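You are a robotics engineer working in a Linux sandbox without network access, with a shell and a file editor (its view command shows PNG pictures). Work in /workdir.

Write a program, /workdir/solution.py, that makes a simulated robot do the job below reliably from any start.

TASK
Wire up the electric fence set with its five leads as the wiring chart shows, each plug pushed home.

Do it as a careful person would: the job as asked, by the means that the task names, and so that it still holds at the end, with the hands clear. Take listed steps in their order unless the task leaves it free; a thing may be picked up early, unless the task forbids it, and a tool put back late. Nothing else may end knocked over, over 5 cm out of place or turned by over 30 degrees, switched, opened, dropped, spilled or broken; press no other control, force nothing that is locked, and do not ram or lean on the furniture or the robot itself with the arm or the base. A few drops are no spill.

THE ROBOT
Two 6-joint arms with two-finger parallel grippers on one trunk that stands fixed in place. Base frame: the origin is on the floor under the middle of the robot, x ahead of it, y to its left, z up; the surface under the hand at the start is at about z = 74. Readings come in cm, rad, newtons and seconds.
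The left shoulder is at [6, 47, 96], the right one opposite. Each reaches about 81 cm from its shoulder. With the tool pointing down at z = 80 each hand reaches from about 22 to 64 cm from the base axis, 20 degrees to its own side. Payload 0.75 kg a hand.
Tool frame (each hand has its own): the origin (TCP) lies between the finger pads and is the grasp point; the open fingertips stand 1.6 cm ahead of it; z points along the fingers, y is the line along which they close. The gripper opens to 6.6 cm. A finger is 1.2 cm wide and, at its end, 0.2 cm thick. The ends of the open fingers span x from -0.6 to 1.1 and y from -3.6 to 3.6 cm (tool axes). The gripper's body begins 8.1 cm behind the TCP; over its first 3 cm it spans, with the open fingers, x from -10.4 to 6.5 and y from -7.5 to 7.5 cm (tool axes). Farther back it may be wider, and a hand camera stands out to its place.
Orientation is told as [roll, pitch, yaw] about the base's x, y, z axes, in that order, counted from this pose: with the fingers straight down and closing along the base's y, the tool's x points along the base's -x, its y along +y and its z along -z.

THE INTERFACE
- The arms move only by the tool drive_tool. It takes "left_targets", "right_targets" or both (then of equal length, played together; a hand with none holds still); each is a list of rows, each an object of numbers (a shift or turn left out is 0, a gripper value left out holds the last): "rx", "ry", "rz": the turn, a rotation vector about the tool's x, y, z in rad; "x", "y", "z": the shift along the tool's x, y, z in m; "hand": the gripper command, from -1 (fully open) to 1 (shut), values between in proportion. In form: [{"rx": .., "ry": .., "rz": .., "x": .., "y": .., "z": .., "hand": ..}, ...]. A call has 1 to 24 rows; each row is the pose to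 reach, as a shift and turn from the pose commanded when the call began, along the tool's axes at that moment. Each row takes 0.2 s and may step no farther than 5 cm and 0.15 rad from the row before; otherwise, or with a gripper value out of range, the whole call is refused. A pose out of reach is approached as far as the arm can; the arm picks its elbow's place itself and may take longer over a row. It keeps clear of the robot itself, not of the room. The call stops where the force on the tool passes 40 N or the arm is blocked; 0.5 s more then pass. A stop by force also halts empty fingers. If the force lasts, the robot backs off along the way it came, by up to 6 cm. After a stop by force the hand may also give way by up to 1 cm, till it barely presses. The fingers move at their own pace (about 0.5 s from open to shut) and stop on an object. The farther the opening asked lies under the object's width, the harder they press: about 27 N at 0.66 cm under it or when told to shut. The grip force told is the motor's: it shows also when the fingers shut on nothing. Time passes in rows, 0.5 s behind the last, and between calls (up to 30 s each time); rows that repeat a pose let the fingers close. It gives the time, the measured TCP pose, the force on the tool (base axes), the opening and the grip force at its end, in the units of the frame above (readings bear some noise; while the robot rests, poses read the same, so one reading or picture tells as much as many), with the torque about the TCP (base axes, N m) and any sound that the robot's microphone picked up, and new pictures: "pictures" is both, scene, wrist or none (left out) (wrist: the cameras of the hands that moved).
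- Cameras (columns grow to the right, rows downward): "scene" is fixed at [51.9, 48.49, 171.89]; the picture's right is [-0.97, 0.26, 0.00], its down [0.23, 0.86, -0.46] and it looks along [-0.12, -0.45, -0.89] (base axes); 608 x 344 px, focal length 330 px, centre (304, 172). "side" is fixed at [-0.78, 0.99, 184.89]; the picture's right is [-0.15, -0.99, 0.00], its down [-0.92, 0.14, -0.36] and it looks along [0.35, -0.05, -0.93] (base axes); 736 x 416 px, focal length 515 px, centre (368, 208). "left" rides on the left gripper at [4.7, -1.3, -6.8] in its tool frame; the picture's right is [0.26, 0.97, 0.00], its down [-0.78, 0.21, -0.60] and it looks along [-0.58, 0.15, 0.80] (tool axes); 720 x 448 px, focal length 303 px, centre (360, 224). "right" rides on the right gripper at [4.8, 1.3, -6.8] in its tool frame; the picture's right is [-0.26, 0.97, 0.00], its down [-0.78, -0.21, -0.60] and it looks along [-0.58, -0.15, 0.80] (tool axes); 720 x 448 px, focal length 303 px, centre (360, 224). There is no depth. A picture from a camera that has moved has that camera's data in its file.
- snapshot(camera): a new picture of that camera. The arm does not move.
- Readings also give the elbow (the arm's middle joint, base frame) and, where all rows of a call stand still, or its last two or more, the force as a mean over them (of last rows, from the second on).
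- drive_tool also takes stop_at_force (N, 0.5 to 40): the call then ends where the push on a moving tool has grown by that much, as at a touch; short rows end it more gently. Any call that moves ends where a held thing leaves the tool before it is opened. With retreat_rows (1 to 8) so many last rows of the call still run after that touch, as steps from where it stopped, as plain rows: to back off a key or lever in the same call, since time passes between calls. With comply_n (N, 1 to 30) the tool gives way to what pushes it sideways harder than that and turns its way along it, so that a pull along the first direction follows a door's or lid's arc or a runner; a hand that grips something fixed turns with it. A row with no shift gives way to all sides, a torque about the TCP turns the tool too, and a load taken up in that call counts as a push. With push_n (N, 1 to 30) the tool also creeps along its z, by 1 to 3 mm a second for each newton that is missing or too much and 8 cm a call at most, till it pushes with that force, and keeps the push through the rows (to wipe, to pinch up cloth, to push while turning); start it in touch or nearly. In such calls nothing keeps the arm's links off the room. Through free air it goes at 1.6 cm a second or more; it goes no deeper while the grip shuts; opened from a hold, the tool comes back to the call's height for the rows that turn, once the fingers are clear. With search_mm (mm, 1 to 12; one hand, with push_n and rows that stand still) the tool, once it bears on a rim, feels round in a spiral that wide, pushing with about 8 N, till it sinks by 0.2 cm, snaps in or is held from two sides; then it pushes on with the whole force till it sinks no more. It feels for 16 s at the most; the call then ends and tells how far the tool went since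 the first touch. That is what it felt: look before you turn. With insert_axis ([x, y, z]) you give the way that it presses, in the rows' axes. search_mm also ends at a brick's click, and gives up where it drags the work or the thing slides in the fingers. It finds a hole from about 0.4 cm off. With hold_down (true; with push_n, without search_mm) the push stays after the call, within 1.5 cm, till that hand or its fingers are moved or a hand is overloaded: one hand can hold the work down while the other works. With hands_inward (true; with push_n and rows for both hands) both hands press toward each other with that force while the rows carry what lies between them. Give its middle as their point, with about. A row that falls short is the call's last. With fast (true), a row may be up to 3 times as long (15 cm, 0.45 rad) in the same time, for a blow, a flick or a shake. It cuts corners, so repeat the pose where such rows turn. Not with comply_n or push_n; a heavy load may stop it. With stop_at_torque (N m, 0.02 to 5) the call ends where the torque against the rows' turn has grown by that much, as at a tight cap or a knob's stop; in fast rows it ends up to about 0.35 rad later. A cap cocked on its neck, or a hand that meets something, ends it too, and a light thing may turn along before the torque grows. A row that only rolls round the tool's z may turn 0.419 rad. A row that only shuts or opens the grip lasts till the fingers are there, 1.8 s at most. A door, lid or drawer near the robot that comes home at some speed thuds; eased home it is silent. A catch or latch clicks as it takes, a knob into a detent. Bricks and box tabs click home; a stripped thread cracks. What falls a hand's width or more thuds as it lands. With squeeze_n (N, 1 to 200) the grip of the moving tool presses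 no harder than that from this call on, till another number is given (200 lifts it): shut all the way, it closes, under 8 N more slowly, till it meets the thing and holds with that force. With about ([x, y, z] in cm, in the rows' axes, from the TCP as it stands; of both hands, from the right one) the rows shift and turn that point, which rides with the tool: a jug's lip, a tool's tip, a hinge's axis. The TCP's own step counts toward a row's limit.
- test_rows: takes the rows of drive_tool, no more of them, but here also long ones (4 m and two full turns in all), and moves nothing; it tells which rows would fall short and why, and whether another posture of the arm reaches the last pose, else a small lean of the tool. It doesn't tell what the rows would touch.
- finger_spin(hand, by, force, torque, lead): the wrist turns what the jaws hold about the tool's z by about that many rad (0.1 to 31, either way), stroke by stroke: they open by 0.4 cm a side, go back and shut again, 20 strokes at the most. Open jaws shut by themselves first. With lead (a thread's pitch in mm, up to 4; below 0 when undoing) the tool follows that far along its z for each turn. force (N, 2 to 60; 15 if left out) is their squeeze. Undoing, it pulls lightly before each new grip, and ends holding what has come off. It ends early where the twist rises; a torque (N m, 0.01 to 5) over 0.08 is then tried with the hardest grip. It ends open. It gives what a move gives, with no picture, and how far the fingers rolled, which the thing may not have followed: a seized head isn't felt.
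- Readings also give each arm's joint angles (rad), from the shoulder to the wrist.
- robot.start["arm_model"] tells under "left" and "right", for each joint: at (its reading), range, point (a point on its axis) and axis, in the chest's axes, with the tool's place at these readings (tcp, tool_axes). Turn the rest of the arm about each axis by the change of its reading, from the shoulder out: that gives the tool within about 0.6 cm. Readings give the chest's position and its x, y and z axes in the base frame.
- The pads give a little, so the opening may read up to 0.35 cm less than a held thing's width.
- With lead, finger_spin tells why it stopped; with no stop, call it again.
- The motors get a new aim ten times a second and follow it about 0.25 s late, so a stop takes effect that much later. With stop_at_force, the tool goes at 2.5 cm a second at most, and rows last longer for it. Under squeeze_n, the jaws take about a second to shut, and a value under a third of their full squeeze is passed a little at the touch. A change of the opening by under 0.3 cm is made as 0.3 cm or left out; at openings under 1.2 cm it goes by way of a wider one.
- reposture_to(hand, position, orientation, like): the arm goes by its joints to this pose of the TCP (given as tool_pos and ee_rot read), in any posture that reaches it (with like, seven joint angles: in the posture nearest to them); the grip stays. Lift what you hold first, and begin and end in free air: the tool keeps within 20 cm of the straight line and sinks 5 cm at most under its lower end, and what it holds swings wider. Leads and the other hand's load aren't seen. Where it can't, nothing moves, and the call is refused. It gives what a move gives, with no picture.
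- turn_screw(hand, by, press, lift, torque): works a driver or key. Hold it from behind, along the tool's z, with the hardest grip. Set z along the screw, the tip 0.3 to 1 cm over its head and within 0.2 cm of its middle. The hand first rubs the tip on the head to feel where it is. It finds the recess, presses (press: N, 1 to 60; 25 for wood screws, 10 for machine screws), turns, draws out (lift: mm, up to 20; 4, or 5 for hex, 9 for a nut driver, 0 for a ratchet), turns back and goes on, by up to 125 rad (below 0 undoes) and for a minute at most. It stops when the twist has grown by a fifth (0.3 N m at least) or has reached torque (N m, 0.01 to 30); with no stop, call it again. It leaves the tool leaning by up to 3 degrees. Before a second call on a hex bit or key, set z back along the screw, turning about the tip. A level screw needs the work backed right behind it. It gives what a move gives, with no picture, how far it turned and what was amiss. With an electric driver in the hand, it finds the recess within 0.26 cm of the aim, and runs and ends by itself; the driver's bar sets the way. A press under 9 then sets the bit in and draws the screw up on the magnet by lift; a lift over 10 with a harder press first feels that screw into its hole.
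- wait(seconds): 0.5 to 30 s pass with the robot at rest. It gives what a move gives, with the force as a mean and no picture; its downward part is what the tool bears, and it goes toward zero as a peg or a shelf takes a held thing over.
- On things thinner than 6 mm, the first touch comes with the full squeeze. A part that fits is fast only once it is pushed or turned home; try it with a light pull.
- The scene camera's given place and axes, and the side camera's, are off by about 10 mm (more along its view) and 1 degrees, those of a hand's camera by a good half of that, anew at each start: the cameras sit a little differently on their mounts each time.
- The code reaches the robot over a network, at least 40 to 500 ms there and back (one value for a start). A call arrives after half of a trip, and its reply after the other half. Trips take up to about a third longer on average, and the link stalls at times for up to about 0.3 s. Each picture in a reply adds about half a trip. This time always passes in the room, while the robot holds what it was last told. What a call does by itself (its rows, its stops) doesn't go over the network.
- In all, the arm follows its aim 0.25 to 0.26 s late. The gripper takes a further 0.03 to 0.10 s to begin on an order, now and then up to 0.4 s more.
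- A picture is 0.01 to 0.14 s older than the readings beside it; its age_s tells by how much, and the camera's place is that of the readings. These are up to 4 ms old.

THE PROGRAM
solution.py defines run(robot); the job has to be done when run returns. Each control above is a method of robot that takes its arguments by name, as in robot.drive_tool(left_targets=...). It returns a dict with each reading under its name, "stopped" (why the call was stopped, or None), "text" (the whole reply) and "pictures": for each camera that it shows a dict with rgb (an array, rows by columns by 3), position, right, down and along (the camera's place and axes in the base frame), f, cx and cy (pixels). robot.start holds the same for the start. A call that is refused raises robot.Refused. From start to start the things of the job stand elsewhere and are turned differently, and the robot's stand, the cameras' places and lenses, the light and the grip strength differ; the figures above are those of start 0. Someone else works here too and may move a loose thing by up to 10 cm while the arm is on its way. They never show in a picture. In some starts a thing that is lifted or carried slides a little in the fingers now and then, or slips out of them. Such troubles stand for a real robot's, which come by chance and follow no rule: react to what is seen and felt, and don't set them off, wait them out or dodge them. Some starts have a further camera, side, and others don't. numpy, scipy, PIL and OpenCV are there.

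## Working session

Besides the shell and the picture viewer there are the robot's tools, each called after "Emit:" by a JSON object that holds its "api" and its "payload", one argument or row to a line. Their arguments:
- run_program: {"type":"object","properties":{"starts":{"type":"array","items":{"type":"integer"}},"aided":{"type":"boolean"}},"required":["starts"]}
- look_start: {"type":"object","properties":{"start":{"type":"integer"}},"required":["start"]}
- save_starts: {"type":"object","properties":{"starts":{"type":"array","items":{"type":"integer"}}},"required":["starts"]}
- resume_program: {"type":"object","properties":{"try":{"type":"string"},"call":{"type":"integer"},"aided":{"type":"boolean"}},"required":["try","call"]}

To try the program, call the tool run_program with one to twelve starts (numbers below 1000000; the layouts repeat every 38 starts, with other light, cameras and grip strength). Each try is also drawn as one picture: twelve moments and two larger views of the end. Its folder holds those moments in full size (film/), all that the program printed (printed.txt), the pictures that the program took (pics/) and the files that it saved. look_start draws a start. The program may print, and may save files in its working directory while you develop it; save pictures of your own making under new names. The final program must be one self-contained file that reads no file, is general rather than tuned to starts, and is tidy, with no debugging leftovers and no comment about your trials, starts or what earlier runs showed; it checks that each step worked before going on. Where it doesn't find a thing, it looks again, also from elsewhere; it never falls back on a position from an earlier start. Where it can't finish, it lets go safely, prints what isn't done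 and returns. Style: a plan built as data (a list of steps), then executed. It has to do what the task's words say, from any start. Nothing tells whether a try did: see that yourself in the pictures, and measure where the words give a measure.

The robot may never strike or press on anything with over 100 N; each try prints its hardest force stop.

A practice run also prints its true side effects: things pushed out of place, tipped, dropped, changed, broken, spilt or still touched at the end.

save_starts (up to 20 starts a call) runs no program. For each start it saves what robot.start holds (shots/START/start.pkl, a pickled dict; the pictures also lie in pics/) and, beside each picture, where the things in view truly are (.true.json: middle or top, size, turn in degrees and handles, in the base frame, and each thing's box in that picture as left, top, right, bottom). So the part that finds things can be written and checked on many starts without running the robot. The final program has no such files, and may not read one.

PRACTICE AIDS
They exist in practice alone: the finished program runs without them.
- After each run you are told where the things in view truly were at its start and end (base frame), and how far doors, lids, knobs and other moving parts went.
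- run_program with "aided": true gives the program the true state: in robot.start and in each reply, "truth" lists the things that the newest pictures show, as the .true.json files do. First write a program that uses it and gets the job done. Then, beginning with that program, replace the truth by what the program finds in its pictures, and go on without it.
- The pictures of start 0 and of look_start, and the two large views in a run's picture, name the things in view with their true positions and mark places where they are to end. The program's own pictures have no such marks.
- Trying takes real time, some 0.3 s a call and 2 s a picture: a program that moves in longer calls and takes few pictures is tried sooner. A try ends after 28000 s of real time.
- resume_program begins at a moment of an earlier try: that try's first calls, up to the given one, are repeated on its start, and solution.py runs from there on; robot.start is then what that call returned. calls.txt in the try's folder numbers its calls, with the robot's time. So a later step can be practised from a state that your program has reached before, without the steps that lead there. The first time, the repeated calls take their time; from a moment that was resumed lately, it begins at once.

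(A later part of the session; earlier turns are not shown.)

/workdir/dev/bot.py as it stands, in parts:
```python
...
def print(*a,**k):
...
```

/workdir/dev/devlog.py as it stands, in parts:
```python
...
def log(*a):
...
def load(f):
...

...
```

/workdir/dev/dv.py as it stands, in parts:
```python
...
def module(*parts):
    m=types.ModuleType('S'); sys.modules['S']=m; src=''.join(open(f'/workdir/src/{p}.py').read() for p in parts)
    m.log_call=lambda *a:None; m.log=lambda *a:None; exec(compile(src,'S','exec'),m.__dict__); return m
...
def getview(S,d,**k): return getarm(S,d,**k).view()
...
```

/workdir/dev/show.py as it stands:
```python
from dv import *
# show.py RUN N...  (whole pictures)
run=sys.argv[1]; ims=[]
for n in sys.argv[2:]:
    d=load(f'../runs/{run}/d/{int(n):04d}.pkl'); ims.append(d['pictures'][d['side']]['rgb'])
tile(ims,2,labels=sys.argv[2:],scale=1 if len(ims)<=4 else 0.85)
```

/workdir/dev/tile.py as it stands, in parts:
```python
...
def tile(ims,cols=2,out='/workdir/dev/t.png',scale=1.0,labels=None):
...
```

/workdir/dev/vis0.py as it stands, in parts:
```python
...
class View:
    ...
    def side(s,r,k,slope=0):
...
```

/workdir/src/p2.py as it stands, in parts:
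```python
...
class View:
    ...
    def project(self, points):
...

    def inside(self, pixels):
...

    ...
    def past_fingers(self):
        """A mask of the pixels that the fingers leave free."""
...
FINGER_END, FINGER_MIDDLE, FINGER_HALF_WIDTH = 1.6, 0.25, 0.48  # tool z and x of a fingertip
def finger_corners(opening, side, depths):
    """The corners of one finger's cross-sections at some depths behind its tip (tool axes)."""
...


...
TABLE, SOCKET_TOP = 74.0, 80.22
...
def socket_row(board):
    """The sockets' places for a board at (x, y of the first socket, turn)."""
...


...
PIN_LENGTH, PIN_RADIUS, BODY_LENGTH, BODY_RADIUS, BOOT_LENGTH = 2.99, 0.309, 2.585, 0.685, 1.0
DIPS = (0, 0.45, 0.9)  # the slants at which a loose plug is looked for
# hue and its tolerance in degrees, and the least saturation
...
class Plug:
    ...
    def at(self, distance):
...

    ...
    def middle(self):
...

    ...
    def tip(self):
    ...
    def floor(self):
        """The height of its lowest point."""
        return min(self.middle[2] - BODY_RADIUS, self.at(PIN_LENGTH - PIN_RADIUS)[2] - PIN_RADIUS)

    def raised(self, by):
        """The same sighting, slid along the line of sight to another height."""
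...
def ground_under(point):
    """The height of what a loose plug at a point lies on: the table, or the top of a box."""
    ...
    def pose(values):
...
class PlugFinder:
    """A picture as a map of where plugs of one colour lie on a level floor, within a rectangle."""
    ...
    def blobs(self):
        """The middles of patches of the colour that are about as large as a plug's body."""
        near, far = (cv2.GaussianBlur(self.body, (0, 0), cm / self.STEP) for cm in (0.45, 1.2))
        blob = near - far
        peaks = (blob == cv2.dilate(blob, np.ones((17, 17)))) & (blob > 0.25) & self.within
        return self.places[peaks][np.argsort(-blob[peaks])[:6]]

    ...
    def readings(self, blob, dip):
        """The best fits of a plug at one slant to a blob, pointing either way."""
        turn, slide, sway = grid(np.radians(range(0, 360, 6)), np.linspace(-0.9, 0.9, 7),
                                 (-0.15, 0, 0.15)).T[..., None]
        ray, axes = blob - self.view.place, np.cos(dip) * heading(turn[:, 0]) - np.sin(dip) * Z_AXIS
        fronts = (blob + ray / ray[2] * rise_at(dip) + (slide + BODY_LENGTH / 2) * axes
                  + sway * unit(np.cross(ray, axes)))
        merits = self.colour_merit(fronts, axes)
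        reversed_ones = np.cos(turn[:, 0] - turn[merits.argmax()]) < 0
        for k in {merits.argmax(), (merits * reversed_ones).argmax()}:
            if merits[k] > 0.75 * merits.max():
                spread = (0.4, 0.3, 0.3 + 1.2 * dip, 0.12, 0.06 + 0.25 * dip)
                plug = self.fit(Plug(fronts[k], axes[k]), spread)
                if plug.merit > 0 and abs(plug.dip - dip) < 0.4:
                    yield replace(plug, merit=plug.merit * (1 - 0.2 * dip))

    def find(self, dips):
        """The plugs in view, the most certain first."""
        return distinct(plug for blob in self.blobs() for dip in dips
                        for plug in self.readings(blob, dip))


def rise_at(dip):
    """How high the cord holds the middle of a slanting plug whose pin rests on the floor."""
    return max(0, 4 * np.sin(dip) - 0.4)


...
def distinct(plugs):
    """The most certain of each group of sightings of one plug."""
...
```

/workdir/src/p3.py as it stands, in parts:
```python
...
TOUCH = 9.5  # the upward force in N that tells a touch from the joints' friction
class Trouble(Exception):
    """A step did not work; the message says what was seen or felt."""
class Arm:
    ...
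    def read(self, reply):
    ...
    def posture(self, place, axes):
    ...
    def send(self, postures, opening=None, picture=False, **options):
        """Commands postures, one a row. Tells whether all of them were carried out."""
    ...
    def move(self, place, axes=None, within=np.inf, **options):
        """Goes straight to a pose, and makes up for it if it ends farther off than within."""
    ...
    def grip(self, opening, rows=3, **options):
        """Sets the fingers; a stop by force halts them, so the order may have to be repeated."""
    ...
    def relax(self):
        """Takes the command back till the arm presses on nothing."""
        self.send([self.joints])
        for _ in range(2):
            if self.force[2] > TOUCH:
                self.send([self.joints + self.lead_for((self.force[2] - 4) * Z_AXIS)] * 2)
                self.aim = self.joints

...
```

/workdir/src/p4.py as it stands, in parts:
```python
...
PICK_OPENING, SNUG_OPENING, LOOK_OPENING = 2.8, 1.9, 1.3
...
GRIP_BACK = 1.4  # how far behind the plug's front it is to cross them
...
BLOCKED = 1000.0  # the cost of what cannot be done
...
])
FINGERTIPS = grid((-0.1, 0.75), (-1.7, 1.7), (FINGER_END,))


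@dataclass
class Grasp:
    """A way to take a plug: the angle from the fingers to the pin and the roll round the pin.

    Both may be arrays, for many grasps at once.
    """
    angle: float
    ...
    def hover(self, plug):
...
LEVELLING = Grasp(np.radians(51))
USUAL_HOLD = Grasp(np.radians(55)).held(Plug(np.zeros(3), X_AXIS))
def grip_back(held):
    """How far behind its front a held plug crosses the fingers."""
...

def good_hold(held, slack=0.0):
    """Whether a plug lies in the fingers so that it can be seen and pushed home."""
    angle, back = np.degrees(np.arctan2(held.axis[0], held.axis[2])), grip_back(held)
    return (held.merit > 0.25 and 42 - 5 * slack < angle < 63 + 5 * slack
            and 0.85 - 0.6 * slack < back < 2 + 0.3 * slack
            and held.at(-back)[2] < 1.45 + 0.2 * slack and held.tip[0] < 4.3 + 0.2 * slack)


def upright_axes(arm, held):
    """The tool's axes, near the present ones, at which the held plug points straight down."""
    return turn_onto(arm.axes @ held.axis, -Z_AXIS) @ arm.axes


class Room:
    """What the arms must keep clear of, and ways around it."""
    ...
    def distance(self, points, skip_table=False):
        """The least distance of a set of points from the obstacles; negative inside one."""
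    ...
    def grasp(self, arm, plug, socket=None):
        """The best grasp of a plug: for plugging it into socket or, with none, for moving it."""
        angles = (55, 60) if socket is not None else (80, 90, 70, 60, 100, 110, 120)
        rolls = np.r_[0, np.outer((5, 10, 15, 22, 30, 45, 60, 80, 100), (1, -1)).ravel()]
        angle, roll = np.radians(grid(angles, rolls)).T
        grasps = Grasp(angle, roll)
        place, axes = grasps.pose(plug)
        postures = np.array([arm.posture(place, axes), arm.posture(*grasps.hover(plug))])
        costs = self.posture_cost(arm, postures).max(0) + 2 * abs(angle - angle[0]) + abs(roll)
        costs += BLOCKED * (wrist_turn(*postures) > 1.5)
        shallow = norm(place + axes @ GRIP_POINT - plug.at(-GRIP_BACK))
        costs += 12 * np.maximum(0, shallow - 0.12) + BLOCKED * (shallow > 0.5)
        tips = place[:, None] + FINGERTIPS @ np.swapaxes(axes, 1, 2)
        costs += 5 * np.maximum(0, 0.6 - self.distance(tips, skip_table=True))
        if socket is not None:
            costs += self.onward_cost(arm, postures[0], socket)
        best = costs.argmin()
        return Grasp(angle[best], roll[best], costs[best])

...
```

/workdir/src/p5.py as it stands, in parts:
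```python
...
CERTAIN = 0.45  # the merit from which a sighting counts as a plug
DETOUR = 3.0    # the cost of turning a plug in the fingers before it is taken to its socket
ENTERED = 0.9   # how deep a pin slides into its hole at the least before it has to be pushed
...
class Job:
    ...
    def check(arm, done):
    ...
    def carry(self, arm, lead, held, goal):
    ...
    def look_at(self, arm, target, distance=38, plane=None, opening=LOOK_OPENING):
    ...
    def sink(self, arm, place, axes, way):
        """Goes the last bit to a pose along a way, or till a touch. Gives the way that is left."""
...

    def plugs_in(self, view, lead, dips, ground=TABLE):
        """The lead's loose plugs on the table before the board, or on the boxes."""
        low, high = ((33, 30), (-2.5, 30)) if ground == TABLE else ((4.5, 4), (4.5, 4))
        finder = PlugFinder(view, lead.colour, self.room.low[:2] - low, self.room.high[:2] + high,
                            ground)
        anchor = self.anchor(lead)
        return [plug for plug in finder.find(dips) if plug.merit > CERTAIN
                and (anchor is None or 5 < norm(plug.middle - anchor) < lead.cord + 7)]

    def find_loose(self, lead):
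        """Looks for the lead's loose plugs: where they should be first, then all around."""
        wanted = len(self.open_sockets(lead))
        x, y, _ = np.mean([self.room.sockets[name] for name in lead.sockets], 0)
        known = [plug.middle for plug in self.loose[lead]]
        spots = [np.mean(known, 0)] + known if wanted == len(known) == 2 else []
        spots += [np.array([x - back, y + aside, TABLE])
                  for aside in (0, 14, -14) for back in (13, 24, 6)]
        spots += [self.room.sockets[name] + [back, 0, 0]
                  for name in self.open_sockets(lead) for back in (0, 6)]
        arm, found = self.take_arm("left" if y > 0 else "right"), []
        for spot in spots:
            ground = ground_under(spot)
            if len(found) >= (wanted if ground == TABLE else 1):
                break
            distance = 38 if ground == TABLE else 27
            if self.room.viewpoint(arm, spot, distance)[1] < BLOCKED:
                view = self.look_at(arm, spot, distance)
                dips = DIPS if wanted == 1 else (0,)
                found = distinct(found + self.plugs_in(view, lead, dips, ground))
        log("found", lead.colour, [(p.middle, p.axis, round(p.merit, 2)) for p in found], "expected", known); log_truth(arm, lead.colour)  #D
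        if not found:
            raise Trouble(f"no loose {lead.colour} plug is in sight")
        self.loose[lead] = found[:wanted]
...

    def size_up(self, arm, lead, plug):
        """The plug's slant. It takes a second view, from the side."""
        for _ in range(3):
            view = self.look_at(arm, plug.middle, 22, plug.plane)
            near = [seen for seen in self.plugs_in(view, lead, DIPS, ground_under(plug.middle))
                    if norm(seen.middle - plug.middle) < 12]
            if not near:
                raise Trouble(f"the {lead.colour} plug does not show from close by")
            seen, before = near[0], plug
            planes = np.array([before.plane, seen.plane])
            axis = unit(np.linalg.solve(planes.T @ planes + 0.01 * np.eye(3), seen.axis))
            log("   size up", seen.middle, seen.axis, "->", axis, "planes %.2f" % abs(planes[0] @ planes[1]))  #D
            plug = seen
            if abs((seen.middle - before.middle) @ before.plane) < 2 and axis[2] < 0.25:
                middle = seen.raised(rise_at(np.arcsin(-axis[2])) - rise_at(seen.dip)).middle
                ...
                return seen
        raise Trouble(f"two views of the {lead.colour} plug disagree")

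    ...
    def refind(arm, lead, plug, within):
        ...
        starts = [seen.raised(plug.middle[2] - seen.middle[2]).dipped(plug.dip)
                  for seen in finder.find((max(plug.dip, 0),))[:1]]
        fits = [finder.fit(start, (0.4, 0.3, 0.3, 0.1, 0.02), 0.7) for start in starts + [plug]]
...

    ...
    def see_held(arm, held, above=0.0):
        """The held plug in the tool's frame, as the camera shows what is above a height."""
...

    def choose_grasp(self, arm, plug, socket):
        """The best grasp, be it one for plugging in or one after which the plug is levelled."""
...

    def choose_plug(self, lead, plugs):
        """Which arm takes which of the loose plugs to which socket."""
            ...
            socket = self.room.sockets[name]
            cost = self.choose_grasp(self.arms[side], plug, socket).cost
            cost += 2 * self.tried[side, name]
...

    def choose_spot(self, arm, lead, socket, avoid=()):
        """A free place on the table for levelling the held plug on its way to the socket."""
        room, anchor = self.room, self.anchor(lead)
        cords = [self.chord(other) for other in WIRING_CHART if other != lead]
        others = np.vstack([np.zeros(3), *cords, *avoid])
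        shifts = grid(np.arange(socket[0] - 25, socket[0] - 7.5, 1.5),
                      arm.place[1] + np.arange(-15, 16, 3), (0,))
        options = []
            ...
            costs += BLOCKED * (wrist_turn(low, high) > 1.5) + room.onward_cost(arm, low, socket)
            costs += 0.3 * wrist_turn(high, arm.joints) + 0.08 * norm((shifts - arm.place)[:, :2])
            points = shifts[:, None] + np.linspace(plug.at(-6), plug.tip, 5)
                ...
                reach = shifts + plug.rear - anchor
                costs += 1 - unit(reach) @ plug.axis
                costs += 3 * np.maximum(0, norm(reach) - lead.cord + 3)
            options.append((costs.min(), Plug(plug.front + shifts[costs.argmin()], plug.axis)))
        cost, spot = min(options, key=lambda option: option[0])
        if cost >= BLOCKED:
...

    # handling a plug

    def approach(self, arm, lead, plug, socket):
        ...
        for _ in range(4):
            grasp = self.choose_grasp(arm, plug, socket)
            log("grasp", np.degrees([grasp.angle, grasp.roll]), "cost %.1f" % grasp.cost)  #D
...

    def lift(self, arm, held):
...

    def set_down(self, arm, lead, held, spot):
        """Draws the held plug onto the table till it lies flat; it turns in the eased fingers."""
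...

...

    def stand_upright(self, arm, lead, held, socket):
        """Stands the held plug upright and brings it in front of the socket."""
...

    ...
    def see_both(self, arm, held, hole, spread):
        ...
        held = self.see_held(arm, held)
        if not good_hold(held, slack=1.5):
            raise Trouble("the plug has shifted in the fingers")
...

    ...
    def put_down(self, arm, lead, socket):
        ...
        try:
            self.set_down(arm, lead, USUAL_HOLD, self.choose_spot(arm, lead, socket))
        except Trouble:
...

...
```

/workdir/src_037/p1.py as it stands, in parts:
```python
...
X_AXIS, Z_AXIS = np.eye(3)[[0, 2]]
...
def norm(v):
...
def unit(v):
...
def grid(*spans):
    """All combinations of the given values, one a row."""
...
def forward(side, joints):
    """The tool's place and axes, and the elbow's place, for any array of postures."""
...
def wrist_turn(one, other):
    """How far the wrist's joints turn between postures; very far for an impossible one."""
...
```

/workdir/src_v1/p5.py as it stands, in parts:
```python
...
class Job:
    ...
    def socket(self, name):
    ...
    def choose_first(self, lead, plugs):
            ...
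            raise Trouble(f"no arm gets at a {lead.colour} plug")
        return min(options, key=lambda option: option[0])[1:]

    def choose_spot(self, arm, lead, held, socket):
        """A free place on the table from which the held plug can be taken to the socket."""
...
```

```bash
cd /workdir/dev && cat ds2.py | head -50; sed -n '/\[611\]/,/\[612\]/p' ../runs/049_start37/log.txt | cut -c1-140;  sed -n '/\[497\]/,/\[498\]/p' ../runs/049_start33/log.txt | cut -c1-140; python show.py 049_start37 610 611
```

```text
# the finder on all recorded views: which true plugs are found, reversed, missed; false ones
from dv import *
import re
S=module('p1','p2','p3'); norm=S.norm
part=int(sys.argv[1]); out=[]
for run in sorted(glob.glob('../runs/037_*'))[part::2]:
    L=open(run+'/log.txt').read().split('\n'); n=0; jobs=[]
    board=np.array(re.findall(r'-?[\d.]+',[l for l in L if l.startswith('board')][0].split(']')[0]),float)
    for l in L:
        m=re.match(r'  \[(\d+)\].*PIC',l)
        if m: n=int(m[1])
        m=re.match(r'     candidate (\w+)',l)
        if m and n>15 and (n,m[1]) not in jobs: jobs.append((n,m[1]))
    for j,(n,col) in enumerate(jobs):
        if col!='black' and j%2: continue
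        d=load(f'{run}/d/{n:04d}.pkl'); v=getview(S,d)
        T=[t for t in d.get('truth',[]) if t['name']==col+' jack plug' and t['centre'][2]<78]
        kind='far' if v.place[2]>100 else 'near' if v.opening>2 else 'side'
        c=v.tool_place[:2]; low,high=(c-8,c+8) if kind=='near' else (np.array([board[0]-33,-85.]),np.array([board[0]-2.5,50.]))
        P=S.PlugFinder(v,col,low,high,74.0).find(S.DIPS)
        used=set()
        for t in T:
            ce=np.array(t['centre']); px=v.project(ce)
            if not v.inside(px) or (kind=='near' and norm(ce[:2]-c)>8) or not v.past_fingers()[int(px[1]),int(px[0])]: continue
            Q=[(norm((p.raised(ce[2]-p.at(-0.3)[2]).middle-ce)[:2]),i) for i,p in enumerate(P)]; Q=[q for q in Q if q[0]<2.6]
            if not Q: out.append((run[17:],n,col,kind,'miss',0,px.round())); continue
            i=min(Q)[1]; used.add(i); p=P[i]; q=p.raised(ce[2]-p.at(-0.3)[2])
            out.append((run[17:],n,col,kind,'ok' if (ce-q.middle)[:2]@p.axis[:2]>0 else 'rev',round(float(p.merit),2),px.round()))
        out+=[(run[17:],n,col,kind,'false',round(float(p.merit),2),p.middle.round(1)) for i,p in enumerate(P) if i not in used]
pickle.dump(out,open(f'ds{part}.pkl','wb'))
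  [611] t=975 r n=18 p=[35.98 -8.81 83.65] e=[0.39 0.25 1.13] F=[1 1 2] w=1.28 q=[ 0.74  0.42  2.13  2.08  0.47 -1.49] PIC  
     candidate [41.62  2.9  74.47] [-0.91  0.41  0.05] dip -0.00 colour 1.06 support 0.34
     candidate [41.68  3.34 73.99] [-0.94  0.34  0.06] dip -0.00 colour 0.78 support 0.55
     candidate [40.81  1.24 75.56] [ 0.23  0.88 -0.42] dip 0.45 colour 0.80 support 0.31
     candidate [39.55  1.4  75.25] [ 0.39  0.76 -0.52] dip 0.45 colour 0.00 support 0.59
     candidate [39.4  -0.59 76.72] [ 0.23  0.65 -0.72] dip 0.90 colour 0.00 support 0.09
     candidate [38.85 -0.75 75.78] [ 0.42  0.72 -0.55] dip 0.90 colour 0.00 support 0.26
     candidate [40.32 53.97 75.04] [-0.16 -0.99  0.05] dip -0.00 colour 0.00 support 0.27
     candidate [40.32 53.97 75.04] [-0.16 -0.99  0.05] dip -0.00 colour 0.00 support 0.27
     candidate [39.28 46.13 76.57] [ 0.08  0.94 -0.33] dip 0.45 colour 0.00 support 0.15
     candidate [39.77 46.73 78.13] [-0.17  0.95 -0.27] dip 0.45 colour 0.00 support 0.44
     candidate [37.81 38.38 78.62] [ 0.2   0.51 -0.84] dip 0.90 colour 0.00 support 0.02
     candidate [37.8  39.44 79.21] [ 0.38  0.91 -0.16] dip 0.90 colour 0.00 support 0.49
  [612] t=977 r n=1 p=[35.95 -8.82 83.58] e=[-0.03 -0.01 -0.07] F=[ 0  0 -1] w=1.28 q=[ 0.74  0.42  2.14  2.08  0.47 -1.5 ]   
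  [497] t=780 r n=12 p=[ 44.97 -17.16  83.18] e=[0.52 0.4  1.08] F=[2 0 2] w=1.26 q=[ 0.35  0.6   1.76  1.16  0.93 -0.75] PIC  
     candidate [45.62 -6.11 74.6 ] [0.99 0.08 0.1 ] dip -0.00 colour 0.00 support 0.14
     candidate [45.1  -5.98 74.43] [0.96 0.29 0.01] dip -0.00 colour 0.00 support 0.32
     candidate [45.04 -6.33 74.72] [-0.95 -0.31  0.01] dip -0.00 colour 1.09 support 0.41
     candidate [45.04 -6.33 74.72] [-0.95 -0.31  0.01] dip -0.00 colour 1.09 support 0.41
     candidate [44.63 -7.07 75.72] [ 0.08  0.9  -0.42] dip 0.45 colour 1.13 support 0.03
     candidate [44.13 -7.11 77.5 ] [ 0.06  0.95 -0.31] dip 0.45 colour 0.00 support 0.38
     candidate [44.44 -8.87 76.47] [ 0.17  0.64 -0.75] dip 0.90 colour 0.78 support 0.08
     candidate [44.51 -9.57 76.22] [ 0.4   0.72 -0.57] dip 0.90 colour 0.00 support 0.38
     candidate [ 50.84 -23.88  74.64] [-0.73 -0.68  0.01] dip -0.00 colour 0.79 support 0.07
     candidate [ 50.64 -23.06  74.62] [-0.59 -0.8   0.12] dip -0.00 colour 0.00 support 0.17
     candidate [ 50.61 -24.71  74.7 ] [-0.58  0.81  0.01] dip -0.00 colour 0.80 support 0.09
     candidate [ 50.36 -24.73  74.73] [-0.45  0.89  0.09] dip -0.00 colour 0.69 support 0.20
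     candidate [ 49.84 -24.79  76.32] [-0.62  0.66 -0.42] dip 0.45 colour 0.80 support 0.03
     candidate [ 49.37 -24.56  76.  ] [-0.53  0.76 -0.38] dip 0.45 colour 0.00 support 0.11
     candidate [ 49.19 -23.35  77.38] [-0.46 -0.68 -0.58] dip 0.45 colour 0.73 support 0.08
     candidate [ 49.7  -22.92  76.07] [-0.43 -0.88 -0.21] dip 0.45 colour 0.00 support 0.15
     candidate [ 48.79 -23.49  77.88] [-0.08 -0.41 -0.91] dip 0.90 colour 0.00 support 0.08
     candidate [ 48.24 -23.07  78.03] [ 0.22 -0.54 -0.81] dip 0.90 colour 0.00 support 0.22
     candidate [ 48.39 -24.22  78.06] [-0.07  0.62 -0.78] dip 0.90 colour 0.80 support 0.05
     candidate [ 47.96 -23.68  78.02] [ 0.43  0.44 -0.79] dip 0.90 colour 0.00 support 0.25
  [498] t=782 r n=1 p=[ 45.05 -17.15  83.12] e=[ 0.07  0.02 -0.06] F=[0 2 0] w=1.26 q=[ 0.35  0.6   1.76  1.17  0.93 -0.76]   
```

View /workdir/dev/t.png

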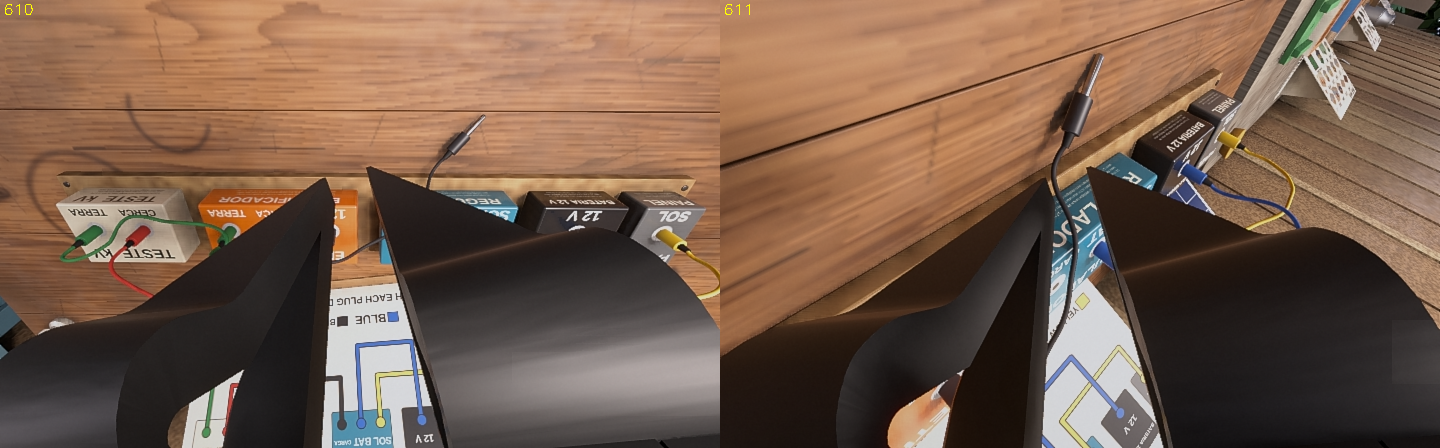

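```bash
cd /workdir/dev && cat > sp.py <<'EOF'
import glob,re,sys,numpy as np
from dv import module
S=module('p1','p2')
for run in sorted(glob.glob(f'../runs/{sys.argv[1]}')):
    L=open(run+'/log.txt').read().split('\n'); n=0
    board=np.array(re.findall(r'-?[\d.]+',[l for l in L if l.startswith('board')][0].split(']')[0]),float)
    so=dict(zip(S.SOCKET_NAMES,S.socket_row(board))); seated={}; first=False
    for l in L:
        m=re.match(r'  \[(\d+)\]',l)
        if m: n=int(m[1])
        m=re.match(r'The (\w+) plug in (.*) is home',l)
        if m: seated[m[1]]=so[m[2]]
        if l.startswith('plug in'): col=l.split()[2]; side=l.split('[')[0].split()[-1]; first=True
        if l.startswith('   sized'): ax=np.array(re.findall(r'-?[\d.]+',l),float)[3:6]
        if l.startswith('grasp'): g=l.split('cost')[1]
        if l.startswith('spot') and first:
            first=False; v=np.array(re.findall(r'-?[\d.]+',l),float)
            r=(v[:3]-3.6*v[3:6]-seated[col])[:2] if col in seated else None
            print(run[12:],n,col,side[0],'grasp',g,'spot',v[6],'turn %.0f'%np.degrees(np.arccos(np.clip(S.unit(ax[:2])@v[3:5],-1,1))),'' if r is None else 'fold %.0f dist %.0f'%(np.degrees(np.arccos(np.clip(S.unit(r)@v[3:5],-1,1))),S.norm(r)))
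EOF
python sp.py '049_*' | sort -k8 -n | tail -32
```

```text
start33 319 green r grasp  3.0 spot 2.6 turn 60 fold 50 dist 19
start37 249 yellow l grasp  3.5 spot 2.6 turn 40 fold 46 dist 21
start42 696 red r grasp  1.2 spot 2.6 turn 27 fold 77 dist 16
start28 143 yellow l grasp  3.0 spot 2.7 turn 63 fold 66 dist 20
start28 267 green r grasp  3.0 spot 2.7 turn 13 fold 19 dist 20
start28 80 yellow l grasp  4.0 spot 2.7 turn 56 fold 64 dist 21
start31 156 yellow l grasp  3.0 spot 2.7 turn 43 fold 47 dist 20
start42 81 yellow l grasp  3.8 spot 2.7 turn 52 fold 60 dist 21
start50 464 blue l grasp  3.0 spot 2.7 turn 87 fold 63 dist 21
start50 81 yellow l grasp  3.2 spot 2.7 turn 47 fold 50 dist 21
start14 85 yellow l grasp  3.3 spot 2.8 turn 3 fold 21 dist 20
start31 101 yellow l grasp  3.5 spot 2.8 turn 44 fold 55 dist 21
start33 207 red r grasp  3.1 spot 2.8 turn 55 fold 61 dist 16
start42 203 green r grasp  3.2 spot 2.8 turn 51 fold 46 dist 20
start44 336 red r grasp  2.9 spot 2.8 turn 53 fold 64 dist 18
start44 389 red r grasp  3.6 spot 2.8 turn 27 fold 48 dist 20
start44 799 red r grasp  3.8 spot 2.8 turn 32 fold 52 dist 18
start44 446 red r grasp  4.0 spot 2.9 turn 45 fold 50 dist 19
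start33 644 black r grasp  4.1 spot 3.0 turn 135 fold 83 dist 13
start22 76 red r grasp  3.8 spot 3.1 turn 12 fold 40 dist 20
start33 569 blue l grasp  3.0 spot 3.1 turn 104 fold 82 dist 21
start44 222 blue r grasp  3.0 spot 3.1 turn 109 fold 89 dist 20
start25 277 red r grasp  6.1 spot 3.2 turn 52 fold 59 dist 21
start37 371 green r grasp  3.2 spot 3.3 turn 5 fold 56 dist 16
start50 355 green r grasp  3.3 spot 3.4 turn 32 fold 49 dist 19
start42 460 black r grasp  3.2 spot 3.5 turn 97 fold 80 dist 13
start44 553 green r grasp  3.7 spot 3.5 turn 33 fold 49 dist 19
start50 199 red r grasp  4.1 spot 3.9 turn 25 fold 37 dist 21
start44 98 yellow l grasp  6.0 spot 4.6 turn 45 fold 67 dist 19
start28 511 black r grasp  3.0 spot 4.8 turn 113 fold 99 dist 12
start37 627 black l grasp  3.7 spot 5.6 turn 140 fold 118 dist 13
start33 455 black l grasp  5.0 spot 6.9 turn 175 fold 155 dist 13
```

```bash
cd /workdir && cp -r src src_049 && python - <<'EOF'
def sub(p,old,new,cnt=1):
    s=open(p).read(); assert s.count(old)>=1,(p,old); assert cnt!=1 or s.count(old)==1,(p,old,s.count(old)); open(p,'w').write(s.replace(old,new))
def between(p,a,b,new):
    s=open(p).read(); i=s.index(a); j=s.index(b,i); open(p,'w').write(s[:i]+new+s[j:])
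# p2: plugs that point up
sub('src/p2.py','DIPS = (0, 0.45, 0.9)  #','DIPS = (0, -0.3, 0.45, 0.9)  #')
sub('src/p2.py','spread = (0.4, 0.3, 0.3 + 1.2 * dip, 0.12, 0.06 + 0.25 * dip)','spread = (0.4, 0.3, 0.3 + 1.2 * abs(dip), 0.12, 0.06 + 0.25 * abs(dip))')
sub('src/p2.py','plug.merit * (1 - 0.2 * dip))','plug.merit * (1 - 0.2 * abs(dip)))')
sub('src/p2.py','''    """How high the cord holds the middle of a slanting plug whose pin rests on the floor."""
    return max(0, 4 * np.sin(dip) - 0.4)''','''    """How high the cord holds the middle of a slanting plug that rests on its pin or its boot."""
    return max(0, 4 * np.sin(dip) - 0.4, -2.8 * np.sin(dip) - 0.25)''')
sub('src/p2.py','''        return min(self.middle[2] - BODY_RADIUS, self.at(PIN_LENGTH - PIN_RADIUS)[2] - PIN_RADIUS)''',
'''        return self.middle[2] - BODY_RADIUS - rise_at(self.dip)''')
# p3
sub('src/p3.py','            if self.force[2] > TOUCH:\n                self.send([self.joints + self.lead_for','            if self.force[2] > 7:\n                self.send([self.joints + self.lead_for')
# p4
sub('src/p4.py','''FINGERTIPS = grid((-0.1, 0.75), (-1.7, 1.7), (FINGER_END,))
''','''FINGERTIPS = grid((-0.1, 0.75), (-1.7, 1.7), (FINGER_END,))
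FINGERS = np.vstack([finger_corners(PICK_OPENING, side, range(7)) for side in (-1, 1)])

# Limits for a hold from which a plug can be seen and pushed home: the angle between fingers and
# plug in degrees; how far behind its front it crosses them, and at which z; the x of its tip.
GOOD_HOLD = ((42, 65), (0.85, 1.9), (0, 1.5), (0, 4.4))
FAIR_HOLD = ((40, 69), (0.75, 2.0), (0, 1.67), (0, 4.6))
BARE_HOLD = ((34, 73), (0, 2.45), (0, 1.8), (0, 4.85))
''')
between('src/p4.py','def good_hold','def upright_axes','''def hold_is(limits, held):
    angle, back = np.degrees(np.arctan2(held.axis[0], held.axis[2])), grip_back(held)
    measures = angle, back, held.at(-back)[2], held.tip[0]
    return held.merit > 0.25 and all(low < it < high for it, (low, high) in zip(measures, limits))


''')
sub('src/p4.py','''        tips = place[:, None] + FINGERTIPS @ np.swapaxes(axes, 1, 2)
        costs += 5 * np.maximum(0, 0.6 - self.distance(tips, skip_table=True))''','''        fingers = place[:, None] + FINGERS @ np.swapaxes(axes, 1, 2)
        costs += 5 * np.maximum(0, 0.6 - self.distance(fingers, skip_table=True))''')
# p5
between('src/p5.py','    def choose_grasp','    def choose_plug','''    def choose_grasp(self, arm, lead, plug, socket):
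        """The best grasp, be it one for plugging in or one after which the plug is levelled."""
        direct, detour = self.room.grasp(arm, plug, socket), self.room.grasp(arm, plug)
        detour.cost += DETOUR
        if detour.cost < min(direct.cost, BLOCKED):
            detour.cost += self.choose_spot(arm, arm.posture(*detour.hover(plug)), lead, socket)[0]
        return min(direct, detour, key=lambda grasp: grasp.cost)

''')
sub('src/p5.py','self.choose_grasp(self.arms[side], plug, socket)','self.choose_grasp(self.arms[side], lead, plug, socket)')
sub('src/p5.py','self.choose_grasp(arm, plug, socket)','self.choose_grasp(arm, lead, plug, socket)')
sub('src/p5.py','DETOUR = 3.0 ','DETOUR = 1.0 ')
sub('src/p5.py','''    def choose_spot(self, arm, lead, socket, avoid=()):
        """A free place on the table for levelling the held plug on its way to the socket."""
        room, anchor = self.room, self.anchor(lead)
''','''    def choose_spot(self, arm, joints, lead, socket, avoid=()):
        """The cost and the place for levelling a plug on the table, on its way to the socket."""
        room, anchor, origin = self.room, self.anchor(lead), forward(arm.side, joints)[0]
''')
sub('src/p5.py','arm.place[1] + np.arange(-15, 16, 3)','origin[1] + np.arange(-15, 16, 3)')
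sub('src/p5.py','0.3 * wrist_turn(high, arm.joints) + 0.08 * norm((shifts - arm.place)[:, :2])','0.3 * wrist_turn(high, joints) + 0.08 * norm((shifts - origin)[:, :2])')
sub('src/p5.py','''                costs += 1 - unit(reach) @ plug.axis
''','''                outward = unit(reach) @ plug.axis
                costs += 1 - outward + 3 * np.maximum(0, -outward)  # a folded cord keeps a kink
''')
between('src/p5.py','''        cost, spot = min(options, key=lambda option: option[0])''','    # handling a plug','''        return min(options, key=lambda option: option[0])

''')
between('src/p5.py','    def set_down','    def stand_upright','''    def set_down(self, arm, lead, held, socket, avoid=()):
        """Draws the held plug onto the table; it turns in the eased fingers. Gives its place."""
        cost, spot = self.choose_spot(arm, arm.joints, lead, socket, avoid)
        if cost >= BLOCKED:
            raise Trouble(f"no room to set the {lead.colour} plug down")
        log("spot", spot.front, spot.axis, "cost %.1f" % cost)  #D
        place, axes = LEVELLING.pose(spot)
        self.carry(arm, lead, held, arm.posture(place + 3 * Z_AXIS - 2.5 * spot.axis, axes))
        arm.grip(0, 2, squeeze_n=7)
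        self.check(arm, arm.move(place + 1.0 * Z_AXIS, axes, pace=0.7))
        self.sink(arm, place - 0.4 * Z_AXIS, axes, -Z_AXIS)
        return spot

    def level(self, arm, lead, held, socket):
        """Brings the held plug to a hold for plugging in, taking it anew on the table if needed."""
        used = []
        while not hold_is(FAIR_HOLD if used else GOOD_HOLD, held):
            if len(used) == 2:
                raise Trouble(f"the {lead.colour} plug does not sit well in the fingers")
            spot = self.set_down(arm, lead, held, socket, used)
            used.append(spot.front)
            held = LEVELLING.held(spot)
            for _ in range(3):
                held = self.see_held(arm, replace(held, merit=0))
                if hold_is(FAIR_HOLD, held):
                    break
                arm.grip(SNUG_OPENING)
                slide = np.clip(grip_back(held) - GRIP_BACK, -1.5, 1.5) * spot.axis
                self.sink(arm, arm.place + slide - 0.3 * Z_AXIS, LEVELLING.pose(spot)[1], -Z_AXIS)
                arm.grip(0, 4)
                held = LEVELLING.held(spot)
            arm.grip(0, 4, squeeze_n=200)
            held = self.lift(arm, replace(held, merit=0))
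        return held

''')
sub('src/p5.py','if not good_hold(held, slack=1.5):','if not hold_is(BARE_HOLD, held):')
sub('src/p5.py','self.set_down(arm, lead, USUAL_HOLD, self.choose_spot(arm, lead, socket))','self.set_down(arm, lead, USUAL_HOLD, socket)')
EOF
grep -n "floor" src/*.py
```

```text
src/p2.py:343:    def floor(self):
src/p2.py:359:        gap = self.floor - ground_under(self.middle)
src/p2.py:458:    """A picture as a map of where plugs of one colour lie on a level floor, within a rectangle."""
src/p2.py:461:    def __init__(self, view, colour, low, high, floor):
src/p2.py:462:        self.view, self.height = view, floor + BODY_RADIUS
src/p4.py:44:        """The tool's place and axes: the plug deep in the fingers, but these above its floor."""
src/p4.py:51:        lift = np.maximum(0, plug.floor + 0.03 - lowest) / np.maximum(-down[..., 2:], 0.2)
src/p5.py:206:        finder = PlugFinder(arm.view(), lead.colour, middle - within, middle + within, plug.floor)
```

```bash
cd /workdir && cat > dev/ed.py <<'EOF'
def sub(p,old,new,cnt=1):
    p='/workdir/src/'+p+'.py'
    s=open(p).read(); assert s.count(old)>=1,(p,old); assert cnt!=1 or s.count(old)==1,(p,old,s.count(old)); open(p,'w').write(s.replace(old,new))
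def between(p,a,b,new):
    p='/workdir/src/'+p+'.py'
    s=open(p).read(); i=s.index(a); j=s.index(b,i); open(p,'w').write(s[:i]+new+s[j:])
EOF
cd dev && python - <<'EOF'
from ed import *
between('p5','''            held = LEVELLING.held(spot)
            for _ in range(3):''','        return held\n','''            for _ in range(3):
                held = self.see_held(arm, LEVELLING.held(spot))
                if hold_is(FAIR_HOLD, held):
                    break
                arm.grip(SNUG_OPENING)
                slide = np.clip(grip_back(held) - GRIP_BACK, -1.5, 1.5) * spot.axis
                self.sink(arm, arm.place + slide - 0.3 * Z_AXIS, LEVELLING.pose(spot)[1], -Z_AXIS)
                arm.grip(0, 4)
            arm.grip(0, 4, squeeze_n=200)
            held = self.lift(arm, LEVELLING.held(spot))
''')
sub('p2','''        return self.places[peaks][np.argsort(-blob[peaks])[:6]]''','''        return self.places[peaks][np.argsort(-blob[peaks])]''')
sub('p2','''    def find(self, dips):
        """The plugs in view, the most certain first."""
        return distinct(plug for blob in self.blobs() for dip in dips
                        for plug in self.readings(blob, dip))''','''    def find(self, dips, possible=lambda place: True):
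        """The plugs in view at places where there may be one, the most certain first."""
        return distinct(plug for blob in itertools.islice(filter(possible, self.blobs()), 6)
                        for dip in dips for plug in self.readings(blob, dip))''')
between('p5','    def plugs_in','    def find_loose','''    def plugs_in(self, view, lead, dips, ground=TABLE, least=CERTAIN):
        """The lead's loose plugs on the table before and beside the board, or on the boxes."""
        def in_sight(place):
            return self.room.distance(np.linspace(place, view.place, 60), skip_table=True) > -1.2

        low, high = ((33, 30), (7, 30)) if ground == TABLE else ((4.5, 4), (4.5, 4))
        finder = PlugFinder(view, lead.colour, self.room.low[:2] - low, self.room.high[:2] + high,
                            ground)
        anchor = self.anchor(lead)
        return [plug for plug in finder.find(dips, in_sight) if plug.merit > least
                and (anchor is None or 5 < norm(plug.middle - anchor) < lead.cord + 7)]

''')
sub('p5','''        spots += [np.array([x - back, y + aside, TABLE])
                  for aside in (0, 14, -14) for back in (13, 24, 6)]
''','''        expected = len(spots)
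        spots += [np.array([x - back, y + aside, TABLE])
                  for aside in (0, 14, -14, 30, -30) for back in (13, 24, 5)]
''')
sub('p5','''        for spot in spots:
            ground''','''        for count, spot in enumerate(spots):
            ground''')
sub('p5','dips = DIPS if wanted == 1 else (0,)','dips = (0,) if count < expected else DIPS')
between('p5','    def size_up','            seen, before = near[0], plug','''    def size_up(self, arm, lead, plug):
        """The plug's slant. It takes a second view, from the side."""
        last = plug.seen_from
        for _ in range(3):
            view = self.look_at(arm, plug.middle, 22, replace(plug, seen_from=last).plane)
            last, ground = view.place, ground_under(plug.middle)
            near = [seen for seen in self.plugs_in(view, lead, DIPS, ground, least=0.3)
                    if norm(seen.middle - plug.middle) < 12]
            if not near:
                continue
''')
sub('p5','and axis[2] < 0.25:','and axis[2] < 0.55:')
sub('p5','f"two views of the {lead.colour} plug disagree"','f"no two views of the {lead.colour} plug agree"')
sub('p5','finder.find((max(plug.dip, 0),))','finder.find((plug.dip,))')
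EOF
cat > ds3.py <<'EOF'
# Job.plugs_in on recorded far and side views: found, missed, false
from dv import *
import re
S=module('p1','p2','p3','p4','p5'); norm=S.norm
part=int(sys.argv[2]); out=[]; T0=time.time()
for run in sorted(glob.glob('../runs/'+sys.argv[1]))[part::2]:
    L=open(run+'/log.txt').read().split('\n'); n=0; jobs=[]
    board=np.array(re.findall(r'-?[\d.]+',[l for l in L if l.startswith('board')][0].split(']')[0]),float)
    job=S.Job.__new__(S.Job); job.room=S.Room(board); taken=set(); cur=None; pend=[]; surveyed=False
    for l in L:
        m=re.match(r'  \[(\d+)\].*w=([\d.]+).*PIC',l)
        if m: n=int(m[1]); pend.append(n)
        if l.startswith('board'): jobs+=[(k,c.colour,set(),'survey') for k in pend for c in S.WIRING_CHART]
        m=re.match(r'The (\w+) plug in (.*) is home',l)
        if m: taken=taken|{m[2]}
        if l.startswith('found'): jobs.append((n,l.split()[1],taken,'far'))
        if l.startswith('plug in'): col=l.split()[2]
        if l.startswith('   size up') or 'close by' in l: jobs.append((n,col,taken,'side'))
    cal={}
    for f in sorted(glob.glob(run+'/d/*.pkl'))[::-1]:
        d=pickle.load(open(f,'rb')); cal.setdefault(d['side'],d['cal'])
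        if len(cal)==2: break
    for n,col,taken,kind in jobs:
        d=load(f'{run}/d/{n:04d}.pkl'); d['cal']=cal[d['side']]; v=getview(S,d); job.room.taken=taken
        lead=[x for x in S.WIRING_CHART if x.colour==col][0]
        T=[t for t in d.get('truth',[]) if t['name']==col+' jack plug' and t['centre'][2]<78]
        P=job.plugs_in(v,lead,(0,) if kind=='survey' else S.DIPS,least=0.3); used=set()
        for t in T:
            ce=np.array(t['centre']); px=v.project(ce)
            Q=[(norm((p.raised(ce[2]-p.at(-0.3)[2]).middle-ce)[:2]),i) for i,p in enumerate(P)]; Q=[q for q in Q if q[0]<2.8]
            if not Q:
                if kind!='survey' and v.inside(px) and v.past_fingers()[int(px[1]),int(px[0])]: out.append((run[17:],n,col,kind,'miss',0,px.round()))
                continue
            i=min(Q)[1]; used.add(i); p=P[i]; q=p.raised(ce[2]-p.at(-0.3)[2])
            out.append((run[17:],n,col,kind,'ok' if (ce-q.middle)[:2]@p.axis[:2]>0 else 'rev',round(float(p.merit),2),p.middle.round(1),round(p.dip,2),90-t['tilt']))
        out+=[(run[17:],n,col,kind,'false',round(float(p.merit),2),p.middle.round(1)) for i,p in enumerate(P) if i not in used]
pickle.dump(out,open(f'ds{part}.pkl','wb')); print(time.time()-T0)
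EOF
export OMP_NUM_THREADS=1; python ds3.py '049_*' 0 & python ds3.py '049_*' 1; wait; python - <<'EOF'
import pickle,collections
o=pickle.load(open('ds0.pkl','rb'))+pickle.load(open('ds1.pkl','rb'))
print(collections.Counter((x[3],x[4]) for x in o))
for x in o:
    if x[4]!='ok' or (x[5]<0.45 and x[3]!='survey'): print(*x)
EOF
```

```text
230.97300171852112
241.7934172153473
Counter({('survey', 'ok'): 365, ('far', 'ok'): 180, ('side', 'ok'): 141, ('survey', 'false'): 11, ('side', 'false'): 5, ('side', 'miss'): 3, ('side', 'rev'): 2, ('survey', 'rev'): 2, ('far', 'false'): 1})
14 11 black survey false 0.3 [47.8  1.7 74.8]
14 245 green side rev 0.31 [ 33.9 -45.6  75.6] -0.29 0
14 706 black side miss 0 [370.  98.]
25 4 black survey false 0.34 [54.9 -5.5 74.6]
25 5 black survey false 0.32 [55.  -5.3 74.6]
25 9 black survey rev 0.3 [ 28.2 -19.4  74.8] 0.03 0
25 12 black survey false 0.34 [53.8  7.9 74.4]
25 72 yellow side false 0.47 [35.8 -3.6 76.1]
37 238 yellow side false 0.5 [56.8 -4.1 74.8]
37 611 black side miss 0 [364.  96.]
44 489 green side miss 0 [692. 244.]
44 953 green side false 0.32 [ 51.7 -56.   80. ]
22 8 black survey false 0.31 [44.5 58.4 74.9]
28 1 black survey rev 0.46 [29.2 15.4 74.6] -0.03 0
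28 2 yellow survey false 0.34 [ 36.3 -41.4  74.6]
28 3 yellow survey false 0.32 [ 36.6 -41.4  74.6]
33 4 black survey false 0.35 [60.5 -5.7 74.6]
33 5 black survey false 0.35 [60.3 -5.3 74.5]
33 378 black far false 0.4 [27.2 18.5 76.9]
42 138 green side rev 0.39 [ 38.  -19.9  75. ] -0.33 0
42 383 black side false 0.35 [49.2 44.1 76.4]
42 515 red side false 0.47 [ 33.1 -50.3  75.5]
50 2 yellow survey false 0.32 [ 36.1 -45.6  74.7]
50 3 yellow survey false 0.38 [ 36.1 -45.6  74.8]
```

```bash
cd /workdir/dev && python - <<'EOF'
from dv import *
ims=[];lab=[]
S=module('p1','p2','p3')
for r,n,p in (('14',245,[33.9,-45.6,75.6]),('42',138,[38,-19.9,75]),('14',706,None),('25',72,[35.8,-3.6,76.1]),('37',238,[56.8,-4.1,74.8]),('42',515,[33.1,-50.3,75.5])):
    v=getview(S,f'../runs/049_start{r}/d/{n:04d}.pkl'); im=v.image.astype(np.uint8).copy()
    if p: cv2.circle(im,tuple(v.project(np.array(p)).astype(int).tolist()),22,(255,0,255),1)
    ims.append(im); lab.append(f'{r}:{n}')
tile(ims,2,labels=lab,scale=0.9)
EOF
for x in 14:245 42:138 14:706; do r=${x%:*}; n=${x#*:}; sed -n "/\[$n\]/,/\[$((n+1))\]/p" ../runs/049_start$r/log.txt | grep "size" | cut -c1-120; done
```

```text
   size up [ 35.63 -16.61  74.52] [0.08 1.   0.  ] -> [ 0.09  1.   -0.  ] planes 0.83
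   sized [ 35.47 -16.54  74.69] [ 0.09  1.   -0.  ] 0.62
   size up [ 40.71 -50.28  74.65] [ 0.09 -1.   -0.02] -> [ 0.09 -1.   -0.03] planes 0.83
   sized [ 40.68 -50.29  74.69] [ 0.09 -1.   -0.03] 0.68
   size up [45.56  5.73 74.79] [-0.99 -0.12 -0.06] -> [-0.59  0.61 -0.53] planes 0.80
   sized [43.77  3.18 76.52] [-0.59  0.59 -0.56] 0.57
```

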